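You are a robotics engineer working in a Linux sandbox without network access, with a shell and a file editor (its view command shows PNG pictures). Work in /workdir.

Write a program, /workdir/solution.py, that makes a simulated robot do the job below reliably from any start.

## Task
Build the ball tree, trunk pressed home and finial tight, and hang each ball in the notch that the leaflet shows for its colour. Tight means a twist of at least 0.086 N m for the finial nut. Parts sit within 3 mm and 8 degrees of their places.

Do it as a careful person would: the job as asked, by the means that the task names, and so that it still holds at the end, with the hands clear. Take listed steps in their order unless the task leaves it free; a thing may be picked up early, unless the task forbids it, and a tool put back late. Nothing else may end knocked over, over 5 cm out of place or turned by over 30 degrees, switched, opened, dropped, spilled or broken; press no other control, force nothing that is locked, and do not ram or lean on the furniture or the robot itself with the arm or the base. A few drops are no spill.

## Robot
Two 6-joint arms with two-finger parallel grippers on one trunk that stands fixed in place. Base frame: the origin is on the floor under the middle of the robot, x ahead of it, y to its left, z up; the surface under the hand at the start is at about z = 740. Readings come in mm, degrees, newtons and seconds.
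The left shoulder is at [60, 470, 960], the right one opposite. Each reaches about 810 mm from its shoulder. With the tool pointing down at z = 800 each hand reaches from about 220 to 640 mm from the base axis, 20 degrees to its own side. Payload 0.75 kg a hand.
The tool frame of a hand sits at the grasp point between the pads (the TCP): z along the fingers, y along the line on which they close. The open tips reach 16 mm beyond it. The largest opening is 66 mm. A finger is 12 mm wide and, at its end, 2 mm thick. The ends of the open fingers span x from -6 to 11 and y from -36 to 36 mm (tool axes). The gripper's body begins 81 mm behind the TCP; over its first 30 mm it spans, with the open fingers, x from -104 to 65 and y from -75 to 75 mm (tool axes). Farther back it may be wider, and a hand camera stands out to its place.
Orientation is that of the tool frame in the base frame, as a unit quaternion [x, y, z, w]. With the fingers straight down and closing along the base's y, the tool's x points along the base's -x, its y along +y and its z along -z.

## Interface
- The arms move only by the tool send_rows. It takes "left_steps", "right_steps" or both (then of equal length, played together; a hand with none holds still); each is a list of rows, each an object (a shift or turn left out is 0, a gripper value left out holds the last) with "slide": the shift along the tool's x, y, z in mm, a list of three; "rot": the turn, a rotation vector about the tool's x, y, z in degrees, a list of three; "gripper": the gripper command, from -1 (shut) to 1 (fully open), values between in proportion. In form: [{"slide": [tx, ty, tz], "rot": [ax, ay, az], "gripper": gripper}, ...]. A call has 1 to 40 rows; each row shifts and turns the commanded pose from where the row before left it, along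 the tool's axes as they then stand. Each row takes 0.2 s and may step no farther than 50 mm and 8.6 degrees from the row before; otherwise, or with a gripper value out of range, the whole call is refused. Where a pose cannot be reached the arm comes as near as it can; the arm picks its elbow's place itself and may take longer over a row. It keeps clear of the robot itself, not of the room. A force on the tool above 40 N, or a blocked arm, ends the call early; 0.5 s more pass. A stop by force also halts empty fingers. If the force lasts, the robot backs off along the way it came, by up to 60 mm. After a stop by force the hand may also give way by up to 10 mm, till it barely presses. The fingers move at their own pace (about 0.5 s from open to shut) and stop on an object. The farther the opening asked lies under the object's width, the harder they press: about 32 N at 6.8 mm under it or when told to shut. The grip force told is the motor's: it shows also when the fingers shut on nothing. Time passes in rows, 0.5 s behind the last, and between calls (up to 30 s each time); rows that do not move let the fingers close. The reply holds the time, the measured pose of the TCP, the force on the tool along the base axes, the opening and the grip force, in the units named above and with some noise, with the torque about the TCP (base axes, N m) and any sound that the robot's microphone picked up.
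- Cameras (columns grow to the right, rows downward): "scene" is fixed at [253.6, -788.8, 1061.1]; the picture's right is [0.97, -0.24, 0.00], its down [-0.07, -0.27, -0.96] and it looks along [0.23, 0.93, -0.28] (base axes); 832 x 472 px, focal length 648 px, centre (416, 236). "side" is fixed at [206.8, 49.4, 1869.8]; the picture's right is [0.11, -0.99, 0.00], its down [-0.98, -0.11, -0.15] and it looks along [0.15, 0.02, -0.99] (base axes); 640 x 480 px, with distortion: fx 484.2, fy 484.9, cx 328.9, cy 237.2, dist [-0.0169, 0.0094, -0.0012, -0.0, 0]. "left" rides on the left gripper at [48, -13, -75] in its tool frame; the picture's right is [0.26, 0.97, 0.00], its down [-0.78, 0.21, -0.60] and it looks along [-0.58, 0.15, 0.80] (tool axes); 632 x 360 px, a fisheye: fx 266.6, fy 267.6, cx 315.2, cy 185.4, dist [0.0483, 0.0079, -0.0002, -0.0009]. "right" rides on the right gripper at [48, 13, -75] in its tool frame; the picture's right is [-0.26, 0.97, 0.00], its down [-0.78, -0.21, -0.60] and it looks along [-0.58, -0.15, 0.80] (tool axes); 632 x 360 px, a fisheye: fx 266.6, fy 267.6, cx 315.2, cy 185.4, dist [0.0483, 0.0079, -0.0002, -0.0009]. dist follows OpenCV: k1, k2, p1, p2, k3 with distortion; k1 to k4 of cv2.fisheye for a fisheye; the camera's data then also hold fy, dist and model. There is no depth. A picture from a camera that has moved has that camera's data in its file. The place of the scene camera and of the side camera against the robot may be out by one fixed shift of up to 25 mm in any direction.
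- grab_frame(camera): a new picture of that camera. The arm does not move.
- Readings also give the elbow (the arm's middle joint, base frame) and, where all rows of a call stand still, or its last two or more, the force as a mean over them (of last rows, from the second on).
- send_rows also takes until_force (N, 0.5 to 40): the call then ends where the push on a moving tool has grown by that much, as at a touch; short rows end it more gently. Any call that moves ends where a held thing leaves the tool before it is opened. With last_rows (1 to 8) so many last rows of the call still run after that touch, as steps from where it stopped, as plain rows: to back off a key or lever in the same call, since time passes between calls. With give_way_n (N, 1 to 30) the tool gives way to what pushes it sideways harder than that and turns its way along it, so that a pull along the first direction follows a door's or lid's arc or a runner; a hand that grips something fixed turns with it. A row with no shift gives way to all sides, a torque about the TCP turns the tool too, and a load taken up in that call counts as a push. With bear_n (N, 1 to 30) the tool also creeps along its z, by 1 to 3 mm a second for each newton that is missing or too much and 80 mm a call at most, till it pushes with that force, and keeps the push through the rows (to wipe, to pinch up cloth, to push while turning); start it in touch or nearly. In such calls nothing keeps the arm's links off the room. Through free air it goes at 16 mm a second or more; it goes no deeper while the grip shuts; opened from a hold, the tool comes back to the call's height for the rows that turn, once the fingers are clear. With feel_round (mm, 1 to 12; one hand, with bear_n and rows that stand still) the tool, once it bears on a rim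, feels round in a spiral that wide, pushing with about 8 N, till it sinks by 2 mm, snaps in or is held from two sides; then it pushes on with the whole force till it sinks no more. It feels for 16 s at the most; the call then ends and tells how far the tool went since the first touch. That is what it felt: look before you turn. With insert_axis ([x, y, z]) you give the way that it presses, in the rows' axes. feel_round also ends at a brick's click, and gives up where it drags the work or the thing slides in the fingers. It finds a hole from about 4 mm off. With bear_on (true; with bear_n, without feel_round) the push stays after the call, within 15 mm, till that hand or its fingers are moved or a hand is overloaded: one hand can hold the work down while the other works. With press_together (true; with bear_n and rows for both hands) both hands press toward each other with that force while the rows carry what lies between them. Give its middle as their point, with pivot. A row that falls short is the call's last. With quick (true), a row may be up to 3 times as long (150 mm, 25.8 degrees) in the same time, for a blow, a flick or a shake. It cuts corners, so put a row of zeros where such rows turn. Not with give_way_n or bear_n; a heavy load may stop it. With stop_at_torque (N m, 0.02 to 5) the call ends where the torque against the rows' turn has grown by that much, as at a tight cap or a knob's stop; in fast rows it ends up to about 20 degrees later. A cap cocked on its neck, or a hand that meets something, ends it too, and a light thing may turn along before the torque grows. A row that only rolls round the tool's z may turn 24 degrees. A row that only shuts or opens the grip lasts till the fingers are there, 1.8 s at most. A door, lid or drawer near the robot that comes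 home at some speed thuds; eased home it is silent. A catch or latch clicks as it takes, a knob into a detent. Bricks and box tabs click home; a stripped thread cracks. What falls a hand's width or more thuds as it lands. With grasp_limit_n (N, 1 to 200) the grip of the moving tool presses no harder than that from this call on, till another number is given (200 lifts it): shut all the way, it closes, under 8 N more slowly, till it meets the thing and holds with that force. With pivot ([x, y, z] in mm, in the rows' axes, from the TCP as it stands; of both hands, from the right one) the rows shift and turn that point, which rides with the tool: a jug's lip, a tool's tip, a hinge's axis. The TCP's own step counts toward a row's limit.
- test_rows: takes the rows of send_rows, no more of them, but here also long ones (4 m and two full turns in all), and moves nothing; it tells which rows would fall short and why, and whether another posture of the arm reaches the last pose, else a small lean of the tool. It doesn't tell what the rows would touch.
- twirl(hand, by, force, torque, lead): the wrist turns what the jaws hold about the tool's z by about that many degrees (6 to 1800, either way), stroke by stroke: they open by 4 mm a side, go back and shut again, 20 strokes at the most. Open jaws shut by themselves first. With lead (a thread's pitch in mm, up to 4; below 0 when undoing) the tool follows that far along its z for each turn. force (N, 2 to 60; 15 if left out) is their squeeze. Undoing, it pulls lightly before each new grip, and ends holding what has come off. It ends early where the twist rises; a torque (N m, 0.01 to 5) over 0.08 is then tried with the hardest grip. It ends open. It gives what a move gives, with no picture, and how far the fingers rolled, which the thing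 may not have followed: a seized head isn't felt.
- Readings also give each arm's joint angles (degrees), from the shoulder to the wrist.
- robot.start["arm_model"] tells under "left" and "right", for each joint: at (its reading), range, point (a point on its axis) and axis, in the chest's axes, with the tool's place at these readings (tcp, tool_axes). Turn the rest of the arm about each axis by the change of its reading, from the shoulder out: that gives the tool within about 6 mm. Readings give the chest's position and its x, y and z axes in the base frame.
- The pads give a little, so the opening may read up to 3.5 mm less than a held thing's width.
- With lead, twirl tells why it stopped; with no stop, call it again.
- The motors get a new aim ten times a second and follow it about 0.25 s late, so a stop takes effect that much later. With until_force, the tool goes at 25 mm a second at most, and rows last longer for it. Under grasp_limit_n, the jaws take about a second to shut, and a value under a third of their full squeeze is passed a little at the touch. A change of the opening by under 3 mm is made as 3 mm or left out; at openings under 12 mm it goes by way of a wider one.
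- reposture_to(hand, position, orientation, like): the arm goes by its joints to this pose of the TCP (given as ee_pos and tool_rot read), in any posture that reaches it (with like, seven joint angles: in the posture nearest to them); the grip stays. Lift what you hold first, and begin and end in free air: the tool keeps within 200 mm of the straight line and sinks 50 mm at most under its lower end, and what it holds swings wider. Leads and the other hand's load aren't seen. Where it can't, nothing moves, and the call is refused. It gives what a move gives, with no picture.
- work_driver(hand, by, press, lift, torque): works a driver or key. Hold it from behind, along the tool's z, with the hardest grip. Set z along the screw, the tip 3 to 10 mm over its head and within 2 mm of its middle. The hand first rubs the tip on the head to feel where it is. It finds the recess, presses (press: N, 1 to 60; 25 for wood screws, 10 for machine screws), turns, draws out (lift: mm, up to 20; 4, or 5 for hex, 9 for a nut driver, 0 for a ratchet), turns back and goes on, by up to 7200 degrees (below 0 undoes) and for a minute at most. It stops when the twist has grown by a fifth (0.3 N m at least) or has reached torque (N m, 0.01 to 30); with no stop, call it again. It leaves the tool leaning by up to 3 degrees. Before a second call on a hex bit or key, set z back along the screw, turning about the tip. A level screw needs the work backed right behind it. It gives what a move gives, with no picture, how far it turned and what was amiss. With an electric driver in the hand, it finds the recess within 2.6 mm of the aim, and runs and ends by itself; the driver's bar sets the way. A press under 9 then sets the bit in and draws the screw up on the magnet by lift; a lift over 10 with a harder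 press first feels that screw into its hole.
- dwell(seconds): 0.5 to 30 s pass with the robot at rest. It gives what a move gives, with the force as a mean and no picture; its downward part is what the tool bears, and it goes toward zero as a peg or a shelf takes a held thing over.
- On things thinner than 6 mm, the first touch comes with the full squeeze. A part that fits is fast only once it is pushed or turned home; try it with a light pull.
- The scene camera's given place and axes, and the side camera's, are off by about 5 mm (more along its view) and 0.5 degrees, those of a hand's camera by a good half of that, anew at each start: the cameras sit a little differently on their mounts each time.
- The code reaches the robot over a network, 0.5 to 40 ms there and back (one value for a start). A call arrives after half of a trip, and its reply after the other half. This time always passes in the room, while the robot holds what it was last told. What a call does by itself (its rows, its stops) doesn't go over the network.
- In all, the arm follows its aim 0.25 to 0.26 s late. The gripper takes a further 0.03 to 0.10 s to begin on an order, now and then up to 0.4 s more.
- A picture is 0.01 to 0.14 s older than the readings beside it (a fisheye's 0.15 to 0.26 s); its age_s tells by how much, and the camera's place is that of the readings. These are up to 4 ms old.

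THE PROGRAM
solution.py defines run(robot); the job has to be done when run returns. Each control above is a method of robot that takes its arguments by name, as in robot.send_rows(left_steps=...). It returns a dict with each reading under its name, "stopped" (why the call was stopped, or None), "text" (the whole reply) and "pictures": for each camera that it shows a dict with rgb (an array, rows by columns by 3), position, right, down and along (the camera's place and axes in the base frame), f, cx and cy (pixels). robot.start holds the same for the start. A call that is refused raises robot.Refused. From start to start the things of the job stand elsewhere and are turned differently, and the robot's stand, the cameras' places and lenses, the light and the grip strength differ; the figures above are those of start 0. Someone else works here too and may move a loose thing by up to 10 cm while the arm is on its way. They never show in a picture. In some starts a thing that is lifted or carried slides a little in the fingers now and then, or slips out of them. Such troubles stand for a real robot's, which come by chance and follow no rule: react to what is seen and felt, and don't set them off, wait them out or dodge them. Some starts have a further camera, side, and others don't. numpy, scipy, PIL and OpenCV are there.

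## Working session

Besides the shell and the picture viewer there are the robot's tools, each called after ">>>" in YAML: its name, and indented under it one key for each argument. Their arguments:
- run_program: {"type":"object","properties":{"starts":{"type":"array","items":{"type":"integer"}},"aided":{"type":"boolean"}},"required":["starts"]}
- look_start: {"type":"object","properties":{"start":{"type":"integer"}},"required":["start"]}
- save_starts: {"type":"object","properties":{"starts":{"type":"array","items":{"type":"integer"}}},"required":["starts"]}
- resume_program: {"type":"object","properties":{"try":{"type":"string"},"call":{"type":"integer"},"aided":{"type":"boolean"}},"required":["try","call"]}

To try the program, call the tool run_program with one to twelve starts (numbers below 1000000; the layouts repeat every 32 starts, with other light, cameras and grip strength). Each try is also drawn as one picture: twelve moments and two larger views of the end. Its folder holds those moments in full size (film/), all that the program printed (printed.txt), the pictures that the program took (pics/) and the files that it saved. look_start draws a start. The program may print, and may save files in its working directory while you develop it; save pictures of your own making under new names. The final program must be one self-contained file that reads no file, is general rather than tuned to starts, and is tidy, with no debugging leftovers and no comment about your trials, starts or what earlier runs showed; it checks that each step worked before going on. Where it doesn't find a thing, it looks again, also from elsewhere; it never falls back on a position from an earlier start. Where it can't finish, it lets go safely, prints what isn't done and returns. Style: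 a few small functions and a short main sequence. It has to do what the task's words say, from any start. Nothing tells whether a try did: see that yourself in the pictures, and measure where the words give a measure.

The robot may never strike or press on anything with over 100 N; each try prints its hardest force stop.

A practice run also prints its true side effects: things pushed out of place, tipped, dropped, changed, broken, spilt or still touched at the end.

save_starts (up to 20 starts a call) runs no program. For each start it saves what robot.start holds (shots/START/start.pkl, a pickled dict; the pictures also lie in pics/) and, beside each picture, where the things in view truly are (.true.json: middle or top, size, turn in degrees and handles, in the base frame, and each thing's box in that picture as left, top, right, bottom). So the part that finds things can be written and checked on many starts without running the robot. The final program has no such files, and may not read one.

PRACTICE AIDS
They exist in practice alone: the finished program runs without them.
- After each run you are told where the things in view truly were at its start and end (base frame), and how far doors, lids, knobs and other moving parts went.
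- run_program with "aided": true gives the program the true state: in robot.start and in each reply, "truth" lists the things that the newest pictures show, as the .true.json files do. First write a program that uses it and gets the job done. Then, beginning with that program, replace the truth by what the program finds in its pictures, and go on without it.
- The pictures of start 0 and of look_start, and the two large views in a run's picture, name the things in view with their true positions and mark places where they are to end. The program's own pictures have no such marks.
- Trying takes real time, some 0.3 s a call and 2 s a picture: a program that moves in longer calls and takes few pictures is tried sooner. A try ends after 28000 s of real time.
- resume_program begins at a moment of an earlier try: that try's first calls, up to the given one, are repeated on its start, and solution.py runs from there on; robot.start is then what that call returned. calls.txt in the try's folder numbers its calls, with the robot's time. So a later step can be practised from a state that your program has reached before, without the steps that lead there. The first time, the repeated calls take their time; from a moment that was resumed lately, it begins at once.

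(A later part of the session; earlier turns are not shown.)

```bash
cd /workdir; cat src/35_things.py src/50_search.py src/55_scene.py src/60_plan.py
```

```text
# ---------------------------------------------------------------- the things

def brick(low, high, step=6):
    ticks = [np.linspace(a, b, int((b - a) / step) + 2) for a, b in zip(low, high)]
    return np.stack(np.meshgrid(*ticks), -1).reshape(-1, 3)


def turned(profile, step=5):
    """Points on a turned shape whose profile lists (radius, height)."""
    rz = np.concatenate([np.linspace(a, b, int(norm(np.subtract(b, a)) / step) + 2)
                         for a, b in zip(profile, profile[1:])])
    return np.unique(np.concatenate([spokes(int(r * 6.3 / step) + 1) * r + Z * z for r, z in rz]), axis=0)


def globe(radius):
    return turned(spokes(24)[:13, 1::-1] * radius)


class Kind:
    """What things of one sort have in common.

    The body holds points on the surface. Loose on the table, the middle is at the given level, and the thing is in
    one of its postures, turned by one of its yaws. A fit that reaches the mark is believed.
    """

    def __init__(self, name, shape, body, level, postures=np.eye(4), yaws=(0,), middle=0 * Z, colour="wood", mark=.55):
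        self.name, self.shape, self.body, self.level, self.middle = name, shape, body, level, middle
        self.postures, self.yaws, self.colour, self.mark = product(postures), yaws, colour, mark

    def posed(self, place, turns):
        return shift(place) @ turns @ shift(-self.middle)


THIRDS = about(Z, [0, 30, 60])
RING_POINTS = np.roll(spokes(24), 1, axis=1) * (RING + RING_BORE) / 2
BALL_BODY = np.r_[globe(BALL) - Z * RING_UP, RING_POINTS + 2 * X, RING_POINTS - 2 * X, np.outer([22, 66, 69], -Z)]
BALL_POSTURES = np.r_[about(Z, range(0, 180, 10)),
                      product(about(Z, range(0, 360, 8)), about(Y, [10, 20, 82, 90, 98, 104, 110]), about(Z, range(0, 180, 15)))]
TRUNK_BODY = np.r_[brick([-7, -7, -TENON], [7, 7, 0]), turned([(12, 0), (12, COLLAR), (6, COLLAR)]),
                   brick([-5, -5, COLLAR], [5, 5, SHANK_TOP]), turned([(3, SHANK_TOP), (3, STUD_TOP)])]

BASE = Kind("base", base_outline, turned([(0, 0), (70, 0), (70, -BASE_HIGH)]), BASE_HIGH, THIRDS)
BOARD = Kind("board", board_outline, brick([-135, -66, -BOARD_HIGH], [135, 66, 0], 8), BOARD_HIGH, yaws=range(0, 180, 3))
BLOCK = Kind("block", block_outline, brick([-45, -45, -BLOCK_HIGH], [45, 45, 0], 8), BLOCK_HIGH, yaws=range(0, 90, 4))
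TRUNK = Kind("trunk", trunk_outline, TRUNK_BODY, 12, about(Y, 90), range(0, 360, 3), 50 * Z, mark=.45)
ARM = Kind("arm", arm_outline, np.r_[brick([-140, -3, -7], [140, 3, 5], 7), brick([-13, -13, -7], [13, 13, 7])], 7,
           yaws=range(0, 180, 2), mark=.45)
BEAD = Kind("bead", bead_outline, globe(20.3).clip([-21, -21, -16], [21, 21, 16]), 16, THIRDS, colour="green")
NUT = Kind("finial", nut_outline, turned([(0, 0)] + NUT_PROFILE) - 14 * Z, 14,
           np.r_[[np.eye(4)], product(about(Z, range(0, 360, 30)), about(Y, 98))])
BALLS = {colour: Kind(colour + " ball", ball_outline, BALL_BODY, 28, BALL_POSTURES, middle=-Z * RING_UP, colour=colour,
                      mark=.42) for colour in ("red", "blue", "cream", "yellow")}
BALL_KINDS, SUPPORTS = list(BALLS.values()), [BASE, BOARD, BLOCK]


class Thing:
    """A thing with its pose. It moves with its holder, which is another thing or a hand."""

    def __init__(self, kind, pose):
        self.kind, self.holder, self.local, self.parts = kind, None, pose, []
        self.seat, self.rest = None, pose

    @property
    def pose(self):
        return self.local if self.holder is None else self.holder.pose @ self.local

    @pose.setter
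    def pose(self, pose):
        self.local = pose if self.holder is None else inverse(self.holder.pose) @ pose

    def give_to(self, holder):
        pose = self.pose
        if self.holder:
            self.holder.parts.remove(self)
        if holder:
            holder.parts.append(self)
        self.holder, self.pose = holder, pose

    @property
    def family(self):
        return [self] + [member for part in self.parts for member in part.family]

    @property
    def root(self):
        return self.holder.root if isinstance(self.holder, Thing) else self

    @property
    def mark(self):
        return self.kind.mark - .15 * bool(self.root.parts)

    def outline(self, eye):
        """The outline of the thing with its parts, but without the balls, which swing."""
        parts = [moved(part.outline(placed(inverse(part.local), eye)), part.local)
                 for part in self.parts if part.kind not in BALL_KINDS]
        rows = np.concatenate([self.own_outline(eye)] + parts)
        for part in self.parts:
            if part.kind is BEAD:
                rows = rows[~behind_sphere(rows[:, :3], at(part.local), 19, eye)]
        return rows

    def own_outline(self, eye):
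        """The outline without any hole that the trunk fills."""
        rows = self.kind.shape(eye)
        return rows[rows[:, 9] != HOLE] if self.root.parts else rows

    def level(self):
        """Sets a support flat on the table."""
        self.pose = shift(at(self.pose) * FLAT + Z * (TABLE + self.kind.level)) @ about(Z, heading(axis(self.pose, 0)))

    @property
    def points(self):
        return placed(self.pose, self.kind.body)

    @property
    def bulk(self):
        """A few hundred points on the thing and on all that it holds, in its own frame."""
        points = placed(inverse(self.pose), np.concatenate([member.points for member in self.family]))
        return points[::len(points) // 300 + 1]

    @property
    def middle(self):
        return placed(self.pose, self.kind.middle)

    @property
    def tilt(self):
        return angle(axis(self.pose, 2), Z)


class Room:
    """Tells how far points are from the floor, the robot's trunk and two sets of obstacles."""

    PLATFORM = np.array([185, 900])
    DOUBT = 5

    def __init__(self, rough=(), exact=(), floor=TABLE):
        self.floor = floor
        self.sets = [(cKDTree(np.concatenate(points)), doubt)
                     for points, doubt in ((rough, self.DOUBT), (exact, 0)) if len(points)]

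    def distance(self, points, limit=70):
        found = [points[..., 2] - self.floor, norm((points[..., ::2] - self.PLATFORM).clip(0)) - self.DOUBT]
        found += [tree.query(points, distance_upper_bound=limit)[0] - doubt for tree, doubt in self.sets]
        return np.min(found, 0)


# ---------------------------------------------------------------- finding things

CELL = 2.5
GRID = np.stack(np.meshgrid(np.arange(180, 920, CELL), np.arange(-620, 920, CELL), [TABLE], indexing="ij"), -1)[:, :, 0]


def learn_table_tones(hand, views):
    points = brick([300, -150, TABLE], [620, 550, TABLE], 10)
    tones = np.concatenate([sample(view.tones, view.project(points)) for view in views])
    hand.table_tones = np.median(tones[tones[:, 2] > np.percentile(tones[:, 2], 90) - .6], 0)


def draw_hull(image, points):
    hull = cv2.convexHull(points.round().astype(np.int32))
    return cv2.polylines(cv2.fillConvexPoly(image, hull, 1), [hull], True, 1, 3)


def coverage(views, colour, points, known=()):
    """How much of a colour the views show at these points. What the known things hide counts as not seen."""
    total, weight = 0, 1e-3
    for view in views:
        hidden, uv, sight = view.hidden.copy(), view.project(points), view.eye - points
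        for thing in known:
            draw_hull(hidden, view.project(thing.points))
        seen = (sample(hidden, uv, 1) == 0) * (sight[..., 2] * 300 / norm(sight) ** 2) ** 4
        total, weight = total + seen * sample(view.colours[colour], uv), weight + seen
    return (total / weight).astype(np.float32)


def stencil(kind, yaw):
    """A filter that is positive on a thing's footprint and negative on a rim around it."""
    points = placed(kind.posed(0 * Z, about(Z, yaw) @ kind.postures[0]), kind.body)[:, :2]
    cells = ((points - 1.5 * unit(points)) / CELL).round().astype(int)
    half = abs(cells).max() + 8
    inside = np.zeros((2 * half + 1,) * 2, np.float32)
    inside[tuple((cells + half).T)] = 1
    inside = cv2.morphologyEx(inside, cv2.MORPH_CLOSE, np.ones((5, 5)))
    rim = cv2.dilate(inside, np.ones((11, 11))) - cv2.dilate(inside, np.ones((3, 3)))
    return inside / inside.sum() - rim / rim.sum()


def around(place, radius):
    return norm((GRID - place) * FLAT) < radius


def search(kind, views, allowed, known=()):
    """The place and yaw at which the views show a footprint best, within the allowed cells, and how well."""
    rows, columns = np.nonzero(allowed)
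    margin = int(norm(kind.body - kind.middle).max() / CELL) + 6
    window = tuple(slice(max(k.min() - margin, 0), k.max() + margin) for k in (rows, columns))
    points = GRID[window] + Z * kind.level
    known = [thing for thing in known if thing.kind.colour == kind.colour or thing.kind not in SUPPORTS]
    cover = coverage(views, kind.colour, points, known)
    scores = np.array([cv2.filter2D(cover, -1, stencil(kind, yaw), borderType=cv2.BORDER_CONSTANT) * allowed[window]
                       for yaw in kind.yaws])
    k, i, j = np.unravel_index(scores.argmax(), scores.shape)
    return points[i, j], kind.yaws[k], scores.max()


def shows(view, thing):
    """The share of a thing that is in a view, if that is from near enough."""
    sight = view.eye - thing.middle
    return (sample(view.hidden, view.project(thing.points), 1) == 0).mean() * (norm(sight) < 520) * (angle(sight, Z) < 55)


def best_views(views, point, count=3):
    """The views that show a point from nearest and most freely."""
    def merit(view):
        sight = view.eye - point
        return (sample(view.hidden, view.project(point + 25 * spokes(12)), 1) == 0).mean() * sight[2] / norm(sight) ** 2
    return sorted(views, key=merit)[-count:]


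def sphere_centre(views, place):
    """The place near by at which a sphere has most table or wood just outside its rim and least inside."""
    places = place + brick([-13] * 3, [13] * 3, 2)
    merit = -.002 * norm(places - place)
    for view in views:
        out = placed(frame(view.eye - place, [.3, .9, .1]), spokes(32))
        ground = cv2.GaussianBlur(view.colours["table"] + view.colours["wood"], (0, 0), 1.2)
        for side in (-1, 1):
            merit += side * sample(ground, view.project(places[:, None] + out * (BALL + 2 * side))).mean(1)
    return at(Fit(views, lambda eye: sphere(0 * Z, BALL, eye), shift(places[merit.argmax()]), [3] * 6, (5, 3, 2)).pose)


def brass_on_ring(views, poses):
    """From 0 to 1: how well the rings of balls at these poses cover the brass in the views."""
    rings, merit = placed(poses, RING_POINTS), 0
    for view in views:
        uv, sight = view.project(rings), placed(poses, -Z * RING_UP)[..., None, :] - view.eye
        unseen = (angle(rings - view.eye, sight) < np.degrees(BALL / norm(sight))) | (sample(view.hidden, uv, 1) > 0)
        brass, table = (cv2.GaussianBlur(view.colours[name], (0, 0), .8) for name in ("brass", "table"))
        glint = sample(table, view.project(placed(poses, .7 * RING_POINTS))) - sample(table, uv)
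        merit += np.where(unseen, .3, np.maximum(sample(brass, uv), .7 * glint)).mean(-1)
    return merit / len(views) - (rings[..., 2].min(-1) < TABLE - 5)


def locate_ball(views, starts):
    merit, fits = brass_on_ring(views, starts), []
    for _ in range(6):
        start = starts[merit.argmax()]
        merit[(norm(at(starts) - at(start)) < 9) & (abs(axis(starts, 0) @ axis(start, 0)) > .97)] = -1
        fits.append(Fit(views, ball_outline, start, [3, 3, 3, 6, 6, 6], (4, 3, 2, 2)))
        edges = Fit(views, ring_outline, fits[-1].pose, [.1] * 6, (2,)).good.sum() / 58 / len(views)
        fits[-1].score = (edges + brass_on_ring(views, fits[-1].pose)) / 2
    return max(fits, key=lambda fit: fit.score)


def locate(kind, views, place, yaw=0):
    """The best fit of a loose thing whose middle is near the place, in whichever posture."""
    spread, reaches = [7, 7, 2, .5, .5, 20 if len(kind.postures) > 1 else 4], (12, 8, 6, 4, 2, 2)
    if kind.colour != "wood":
        place, spread, reaches = sphere_centre(views, place), [1.5, 1.5, 1.5, 1, 1, 20], (5, 4, 3, 2, 2)
    starts = kind.posed(place, about(Z, yaw) @ kind.postures)
    if kind in BALL_KINDS:
        return locate_ball(views, starts)
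    return max((Fit(views, kind.shape, start, spread, reaches) for start in starts), key=lambda fit: fit.score)


def table_top(views, known):
    """The cells of the table that are not under a large stranger such as the leaflet, and points on the walls."""
    bare = (coverage(views, "table", GRID) > .4).astype(np.uint8)
    _, _, stats, _ = cv2.connectedComponentsWithStats(cv2.erode(bare, np.ones((5, 5))))
    left, near, wide, deep, _ = stats[1 + stats[1:, 4].argmax()]
    for thing in known:
        draw_hull(bare, (thing.points - GRID[0, 0])[:, 1::-1] / CELL)
    top = np.zeros_like(bare)
    top[near:near + deep, left:left + wide] = cv2.morphologyEx(bare, cv2.MORPH_CLOSE, np.ones((35, 35)))[
        near:near + deep, left:left + wide]
    border = cv2.morphologyEx(top, cv2.MORPH_GRADIENT, np.ones((4, 4)))
    border[:near + 20], border[:, :left + 20] = 0, 0
    feet = GRID[::3, ::3][border[::3, ::3] > 0]
    return cv2.erode(top, np.ones((3, 25))) > 0, np.concatenate([feet + (Z + .4 * X) * height for height in range(0, 420, 10)])


# ---------------------------------------------------------------- what is known of the table

# Views from above all things: x and y of the point looked at; turn from the bearing, lean and roll of the tool.
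SURVEY = {"left": [(300, 620, -20, -10, 0), (560, 620, -10, 10, 0), (640, 400, 0, 20, 0), (430, 430, 60, 0, 30),
                   (280, 330, 0, -15, 0), (460, 250, -70, 25, 0), (460, 200, 0, 20, -70), (640, 150, 0, 25, 0),
                   (460, 150, -60, 0, -30), (440, 100, 50, 25, 0), (440, 100, 0, 20, 70), (300, 80, 0, -5, 0),
                   (420, -60, 0, 15, 0)],
          "right": [(280, -300, 0, -15, 0), (560, -300, 0, 10, 0), (420, -200, 60, 0, 30), (400, -150, 70, 25, 0),
                    (400, -100, 0, 20, 70), (600, -80, 0, 25, 0), (400, -80, -60, 0, -30), (400, -50, -50, 25, 0),
                    (400, -50, 0, 20, -70), (280, -60, 0, -5, 0), (440, 100, 0, 20, 0)]}
UNSEEN = [brick([200, -700, 955], [800, 900, 955], 15), brick([200, 750, 955], [800, 750, 1400], 15)]
PARTS = [ARM, ARM, BEAD, BEAD] + 2 * BALL_KINDS + [NUT]


def survey_views(hand, room, look):
    """Takes views of all the table that a hand can see, and parks it."""
    views = []
    for x, y, swing, lean, roll in SURVEY[hand.side]:
        target = np.array([x, y, TABLE])
        poses = hand.facing(target, downward(hand.bearing(target) + swing, lean, roll), np.arange(300, 500, 15.0))
        poses = poses[(hand.slack(poses) > 6) & (hand.gaps(poses, OPEN, room) > 20)]
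        if len(poses):
            hand.travel(poses[0], room)
            views.append(look(hand))
    hand.park(room)
    return views


class Scene:
    """The hands and the things. The first views from above also calibrate the hands."""
< truncated lines 313-385 >

    def go(self, hand, pose, opening=None, aim=None):
        self.make_way_for(hand)
        hand.travel(pose, self.room(aim=aim), opening)


# ---------------------------------------------------------------- planning a move

APPROACH, LIFT = 45, 32
LOWER_ARM, LOWER_BEAD, UPPER_ARM, UPPER_BEAD, NUT_LOOSE, NUT_TIGHT = 103, 126, 149, 172, 207, 201.5
ALL_ROUND = np.arange(0, 360, 7.5)


class Grips:
    """Tool poses, in a thing's frame, that pinch it at a point along one of some lines, so deep in the fingers."""

    def __init__(self, point, lines, depth, width, opening, force=200, cost=0, swings=ALL_ROUND, off_centre=2):
        across = frame(np.array(lines, float), -Z + 1e-3 * X) @ about(X, 90) @ about(Y, 90)
        self.poses = product(shift(point), across, about(Y, swings), shift([-off_centre, 0, -depth]))
        self.point, self.width, self.opening, self.force, self.cost = point, width, opening, force, cost


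def ring_lines(rolls):
    return np.concatenate([axis(about(X, rolls), 1) * side for side in (-1, 1)])


SHANK_GRIPS = Grips(Z * 130, spokes(4), 6, 10, 36)
PRESS_GRIPS = Grips(Z * 135, spokes(4), 6, 10, 36, swings=range(-16, 17, 8))
SHALLOW_SHANK_GRIPS = Grips(Z * 110, spokes(4), 12, 10, 36, cost=30)
SHANK_TOP_GRIPS = Grips(Z * 175, spokes(4), 6, 10, 36, swings=range(-32, 33, 8))
TREE_GRIPS = Grips(Z * UPPER_BEAD, spokes(24), 6, 40, 58, swings=range(-24, 25, 8))
HUB_GRIPS = Grips(Z * 2, [Y, -Y], 11.5, 26, 44)
SLANTED_HUB_GRIPS = Grips(Z * 3, axis(about(X, [-16, -8, 8, 16, 164, 172, 188, 196]), 1), 14, 26, 38, cost=30)
BEAD_GRIPS = Grips(0 * Z, spokes(24), 6, 40, 58)
NUT_GRIPS = Grips(0 * Z, spokes(24), 8, 26, 44)
NUT_END_GRIPS = Grips(Z * 3.5, [Z, -Z], 13, 35, 48, cost=20)
NUT_TOP_GRIPS = Grips(0 * Z, spokes(24), 8, 26, 44, swings=0, off_centre=0)
RING_GRIPS = Grips(0 * Z, ring_lines([-30, -15, 0, 15, 30]), 6, 29.5, 46, 16)
SPHERE_GRIPS = Grips(-Z * RING_UP, axis(product(about(Z, range(0, 360, 15)), about(Y, range(-60, 61, 20))), 0), 7, 42, 58,
                     20, cost=10)
HANDLES = {TRUNK: [SHANK_GRIPS, SHALLOW_SHANK_GRIPS], ARM: [HUB_GRIPS, SLANTED_HUB_GRIPS], BEAD: [BEAD_GRIPS], NUT: [NUT_GRIPS, NUT_END_GRIPS],
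           **{kind: [RING_GRIPS, SPHERE_GRIPS] for kind in BALL_KINDS}}


class Places:
    """Poses at which a thing may be let go: any of the sites, in the holder's frame, with any of the turns.

    The entry lists offsets from the site, in its frame, through which the lead point of the thing comes in.
    It may meet something only within the leeway of an offset.
    """

    def __init__(self, holder, sites, turns, entry, handles, costs=0, lead=0 * Z, leeway=8):
        self.holder, self.sites, self.turns, self.entry = holder, product(sites), product(turns), np.array(entry, float)
        self.handles, self.lead, self.leeway = handles, lead, leeway
        self.costs = np.broadcast_to(costs, (len(self.sites), len(self.turns)))

    def site(self, index):
        return (self.holder.pose if self.holder else np.eye(4)) @ self.sites[index]

    def way_in(self, index, tool):
        """The poses along the entry for a tool pose that is given in the site's frame."""
        return self.site(index)[..., None, :, :] @ shift(self.entry) @ tool[..., None, :, :]


Plan = collections.namedtuple("Plan", "cost hand grips grip places site turn")


def lean_cost(poses):
    lean = angle(axis(poses, 2), -Z)
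    return np.where(lean < 62, .4 * lean + np.maximum(lean - 38, 0), np.inf)


def effort(hand, poses):
    """How awkward the poses are for a hand; infinite where it cannot reach."""
    slack = hand.slack(poses)
    return np.where(slack > .5, lean_cost(poses) + 1.5 * np.maximum(18 - slack, 0), np.inf)


def free_along(hand, paths, opening, room):
    """The least gap along each path of poses; negative where a path is blocked."""
    gaps = np.full(len(paths), 6.0)
    for k in range(paths.shape[1]):
        alive = gaps > 0
        gaps[alive] = np.minimum(gaps[alive], hand.clearance(paths[alive, k], opening, room, 3, 6) - 1)
    return gaps


def way_out(thing):
    """The shifts that take a thing out of where it is."""
    if not thing.seat:
        return np.array([Z * LIFT])
    places, index = thing.seat
    return placed(places.site(index), places.entry[-2::-1]) - at(thing.pose)


def grip_costs(hand, pose, grips, room, exits=np.zeros((0, 3))):
    """The cost of each grip on a thing at this pose; infinite where the hand cannot come in and leave."""
    tools = pose @ grips.poses
    costs = effort(hand, tools) + grips.cost
    alive = np.isfinite(costs)
    backs = tools[alive, None] @ shift(np.outer([0, 15, 30, APPROACH], -Z))
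    gaps = free_along(hand, backs, grips.opening, room)
    paths = np.concatenate([backs, shift(exits) @ tools[alive, None]], 1)
    costs[alive] = np.where(gaps > 0, effort(hand, paths).max(1) + grips.cost + 6 - gaps, np.inf)
    return costs


def best_put(scene, thing, hand, grips, holds, hold_costs, places):
    """The cheapest plan that takes a thing to one of the places with one of the given holds, or None."""
    tools = places.turns @ holds[:, None]
    hopes = (hold_costs[:, None] + places.costs.min(0) + lean_cost(tools)).ravel()
    g, m = np.unravel_index(np.argsort(hopes)[:min(np.isfinite(hopes).sum(), 200_000 // len(places.sites))], tools.shape[:2])
    n, k = np.nonzero(np.isfinite(places.costs[:, m]))
    g, m = g[k], m[k]
    ends = places.site(n) @ tools[g, m]
    costs = hold_costs[g] + places.costs[n, m] + effort(hand, ends) + .03 * abs(hand.joints(ends) - hand.q).sum(-1)
    host = [part for part in places.holder.family if part.kind not in BALL_KINDS] if places.holder else []
    room, load_room = scene.room(thing.family), scene.room(thing.family + host, floor=0)
    order = np.argsort(costs)[:np.isfinite(costs).sum()]
    for i in np.array_split(order, len(order) // 150 + 1):
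        paths = places.way_in(n[i], tools[g[i], m[i]])
        backs = paths[:, -1:] @ shift(np.outer([0, 20, APPROACH], -Z))
        costs[i] += effort(hand, np.concatenate([paths, backs], 1)).max(1) - effort(hand, ends[i])
        gaps = free_along(hand, backs, grips.opening, room)
        alive = (gaps > 0) & np.isfinite(costs[i])
        i, paths, gaps = i[alive], paths[alive], gaps[alive]
        steps = np.concatenate([paths[:, 1:], paths[:, 1:] / 2 + paths[:, :-1] / 2, paths[:, :1]], 1)
        gaps = np.minimum(gaps, free_along(hand, steps, grips.width, room))
        loads = placed(paths @ inverse(holds[g[i]])[:, None], thing.bulk)
        gaps = np.minimum(gaps, load_room.distance(loads, 12).min((1, 2), initial=6) - 1)
        if (gaps > 0).any():
            totals = np.where(gaps > 0, costs[i] + 6 - gaps, np.inf)
            j = totals.argmin()
            return Plan(totals[j], hand, grips, holds[g[i[j]]], places, n[i[j]], places.turns[m[i[j]]])


def plan_move(scene, thing, places):
    """The cheapest plan that takes a thing to the places, with its present grip if it is held; or None."""
    plans = []
    for hand, grips in itertools.product(scene.hands, places.handles):
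        if thing.holder is hand and hand.grips is grips:
            plans.append(best_put(scene, thing, hand, grips, inverse(thing.local)[None], np.zeros(1), places))
        elif thing.holder not in scene.hands:
            room = scene.room(aim=thing)
            costs = grip_costs(hand, thing.pose, grips, room, way_out(thing))
            keep = np.isfinite(costs)
            plans.append(best_put(scene, thing, hand, grips, grips.poses[keep], costs[keep], places))
    return min(filter(None, plans), key=lambda plan: plan.cost, default=None)


# ---------------------------------------------------------------- the places

INNER, OUTER, BAR_TIP, NOTCH_DEPTH = 70, 122, 140, 1


def socket(holder):
    return Places(holder, np.eye(4), about(Z, range(0, 360, 90)), np.outer([55, TENON + 7, TENON - 8, 3], Z), HANDLES[TRUNK],
                  lead=-Z * TENON, leeway=3)


def on_trunk(base, height, half, turns, grips):
    """The place for a part that is threaded on the trunk. It is let go as low as the stud allows."""
    lows = np.array([STUD_TOP + 20, STUD_TOP + 5, SHANK_TOP - 10, max(STUD_TOP - 82, height - half + 1)])
    entry = np.outer(lows + half - height, Z)
    return Places(base, shift(Z * height), turns, entry, [grips], lead=-Z * half, leeway=3)


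def on_stud(base):
    return Places(base, shift(Z * NUT_LOOSE), about(Z, ALL_ROUND), np.outer([28, 11, -1], Z), [NUT_TOP_GRIPS],
                  lead=-Z * 14, leeway=3)


def notches(arm, radius, sides):
    """The places of a ball that hangs at this radius from the trunk. It may be threaded on a little askew."""
    yaws, pitches, rolls = np.array(list(itertools.product((-12, 0, 12), range(-21, 22, 7), range(-30, 31, 15)))).T
    turns = product(about(Z, yaws) @ about(Y, pitches) @ about(X, rolls), about(Z, [0, 180]))
    sites = product(about(Z, sides), shift([radius, 0, NOTCH_DEPTH - RING_BORE]))
    entry = [[BAR_TIP + 22 - radius, 0, 11.5], [0, 0, 11.5], [0, 0, 2.5]]
    return Places(arm, sites, turns, entry, [RING_GRIPS], np.repeat(abs(yaws) + .7 * abs(pitches) + .7 * abs(rolls), 2))


def free_spots(scene, thing, radius, step=30):
    """Points on the table with a free circle of this radius round them."""
    inland = cv2.distanceTransform(np.pad(scene.top.astype(np.uint8), 1), cv2.DIST_L2, 3)[1:-1, 1:-1] * CELL
    every = slice(None, None, int(step / CELL))
    spots = GRID[every, every][inland[every, every] > radius + 20]
    others = np.concatenate([other.points for other in scene.things if other not in thing.family])
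    return spots[cKDTree(others * FLAT).query(spots * FLAT)[0] > radius]


def remoteness(hand, points):
    reach = hand.range(points)
    return .1 * abs(reach - 400) + .4 * np.maximum(reach - 540, 0)


def tilts(angles):
    turns = [about(Z, np.arange(0, 360, 15)) if not tilt else
             product(about(Z, np.arange(0, 360, 15)), turn(spokes(8) * tilt)) for tilt in angles]
    return np.concatenate(turns)


def on_table(scene, thing, spots, level, turns, costs):
    turns = turns @ shift(-thing.kind.middle)
    costs = costs + np.where(norm((spots - at(thing.rest)) * FLAT) < 40, np.inf, 0)[:, None]
    return Places(None, shift(spots + Z * level), turns, np.outer([35, 8, -.5], Z), HANDLES[thing.kind], costs,
                  thing.kind.middle)


def in_holes(scene, ball, holder, holes, bore, angles):
    """The places of a ball that stands in one of the holes of the board or the block."""
    sites, turns = shift(holes + Z * np.sqrt(BALL ** 2 - bore ** 2)), tilts(angles)
    where = placed(holder.pose, holes)
    taken = np.min([norm((where - other.middle) * FLAT) for other in scene.things if other is not holder], 0) < 35
    costs = np.where(taken, np.inf, remoteness(scene.hands[0], where))[:, None] + angle(axis(turns, 2), Z)
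    return Places(holder, sites, turns @ shift(-ball.kind.middle), np.outer([40, 14, 1], Z), HANDLES[ball.kind], costs,
                  ball.kind.middle)


def upright_stopovers(scene, thing):
    """Places where the thing stands upright and the left hand can take it well."""
    if thing.kind is TRUNK:
        return [socket(scene.block)]
    ball, left = thing.kind in BALL_KINDS, scene.hands[0]
    spots = free_spots(scene, thing, 45 if thing.kind is not ARM else 25)
    spots = spots[(left.range(spots) < 640) & (norm((spots - scene.base.middle) * FLAT) > (230 if ball else 0))]
    turns = tilts([0, 8, 16] if thing.kind is NUT else [0])
    costs = remoteness(left, spots)[:, None] + angle(axis(turns, 2), Z) + 25 * ball
    found = [on_table(scene, thing, spots, TAIL if ball else thing.kind.level, turns, costs)]
    if ball:
        found += [in_holes(scene, thing, scene.board, BOARD_HOLES, 10.8, [0, 7, 14]),
                  in_holes(scene, thing, scene.block, np.zeros((1, 3)), 7.2, [0, 5])]
    return found


def lying_stopovers(scene, thing):
    """Places where the thing lies as it does now, but so that a hand can come from the end that is to be on top."""
    if angle(axis(thing.rest, 2), Z) < 45:
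        return []
    spots = free_spots(scene, thing, 62 if thing.kind is not TRUNK else 110, 45)
    turns = about(Z, np.arange(0, 360, 15)) @ put_at(thing.rest, 0 * Z)
    tools = shift(spots + Z * 20)[:, None] @ downward(heading(-axis(turns, 2)), 50)
    costs = np.full(tools.shape[:2], 200.0)
    for hand, extra in zip(scene.hands, (0, 15)):
        alive = hand.slack(tools) > 10
        clear = hand.clearance(tools[alive], OPEN, scene.room([thing], floor=0), limit=12) > 10
        costs[alive] = np.minimum(costs[alive], np.where(clear, extra + remoteness(hand, at(tools[alive])), 200))
    return [on_table(scene, thing, spots, placed(thing.rest, thing.kind.middle)[2] - TABLE, turns, costs)]


def station_costs(scene, spots, yaws):
    """How hard it is for the left hand to work round the tree at these spots, with its lower arm at these yaws."""
    left = scene.hands[0]
    space = np.minimum(spots[:, 0] - Room.PLATFORM[0] + 30, cKDTree(scene.walls * FLAT).query(spots * FLAT)[0])
    reach = left.range(spots)
    costs = (np.interp(reach, [0, 280, 360, 420, 490, 620, 900], [2000, 40, 0, 0, 35, 200 if scene.bare else 3000, 9000])
             + np.interp(space, [0, 195, 250], [2000, 55, 0]))[:, None]
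    best = left.bearing(spots) + np.interp(reach, [450, 550], [60, 45])
    costs = costs + 1.5 * abs((yaws - best[:, None] + 90) % 180 - 90)
    for thing in scene.things:
        if thing.kind in BALL_KINDS and not scene.bare:
            costs += .5 * np.maximum(235 - norm((thing.middle - spots) * FLAT), 0)[:, None]
        elif thing.kind in (ARM, BEAD, NUT) and not thing.holder:
            offsets = np.sort(abs(placed(about(Z, -yaws), thing.middle - spots)[..., :2])).swapaxes(0, 1)
            costs += 4 * np.maximum(105 - norm((offsets - [0, BAR_TIP]).clip(0)), 0)
    return costs


def stations(scene, grips):
    """The places for the tree. While it is bare, the table is crowded and it had best stay about where it is."""
    here, yaws = scene.base.middle * FLAT + Z * TABLE, np.arange(0, 360, 5)
    spots = np.r_[[here], free_spots(scene, scene.base, 84, 15)]
    costs = station_costs(scene, spots, yaws) + (.6 if scene.bare else .03) * norm(spots - here)[:, None]
    return Places(None, shift(spots + Z * BASE_HIGH), about(Z, yaws), np.outer([20, 9, -2], Z), [grips],
                  np.where(costs < costs.min() + 80, costs, np.inf))


def cheapest_plan(scene, thing, choices):
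    return min(filter(None, (plan_move(scene, thing, places) for places in choices)), key=lambda plan: plan.cost,
               default=None)


def next_move(scene, thing, goals):
    """A plan that takes a thing to one of the goals, or else to where it can be taken up better; or None."""
    return (cheapest_plan(scene, thing, goals) or cheapest_plan(scene, thing, upright_stopovers(scene, thing))
            or cheapest_plan(scene, thing, lying_stopovers(scene, thing)))
```

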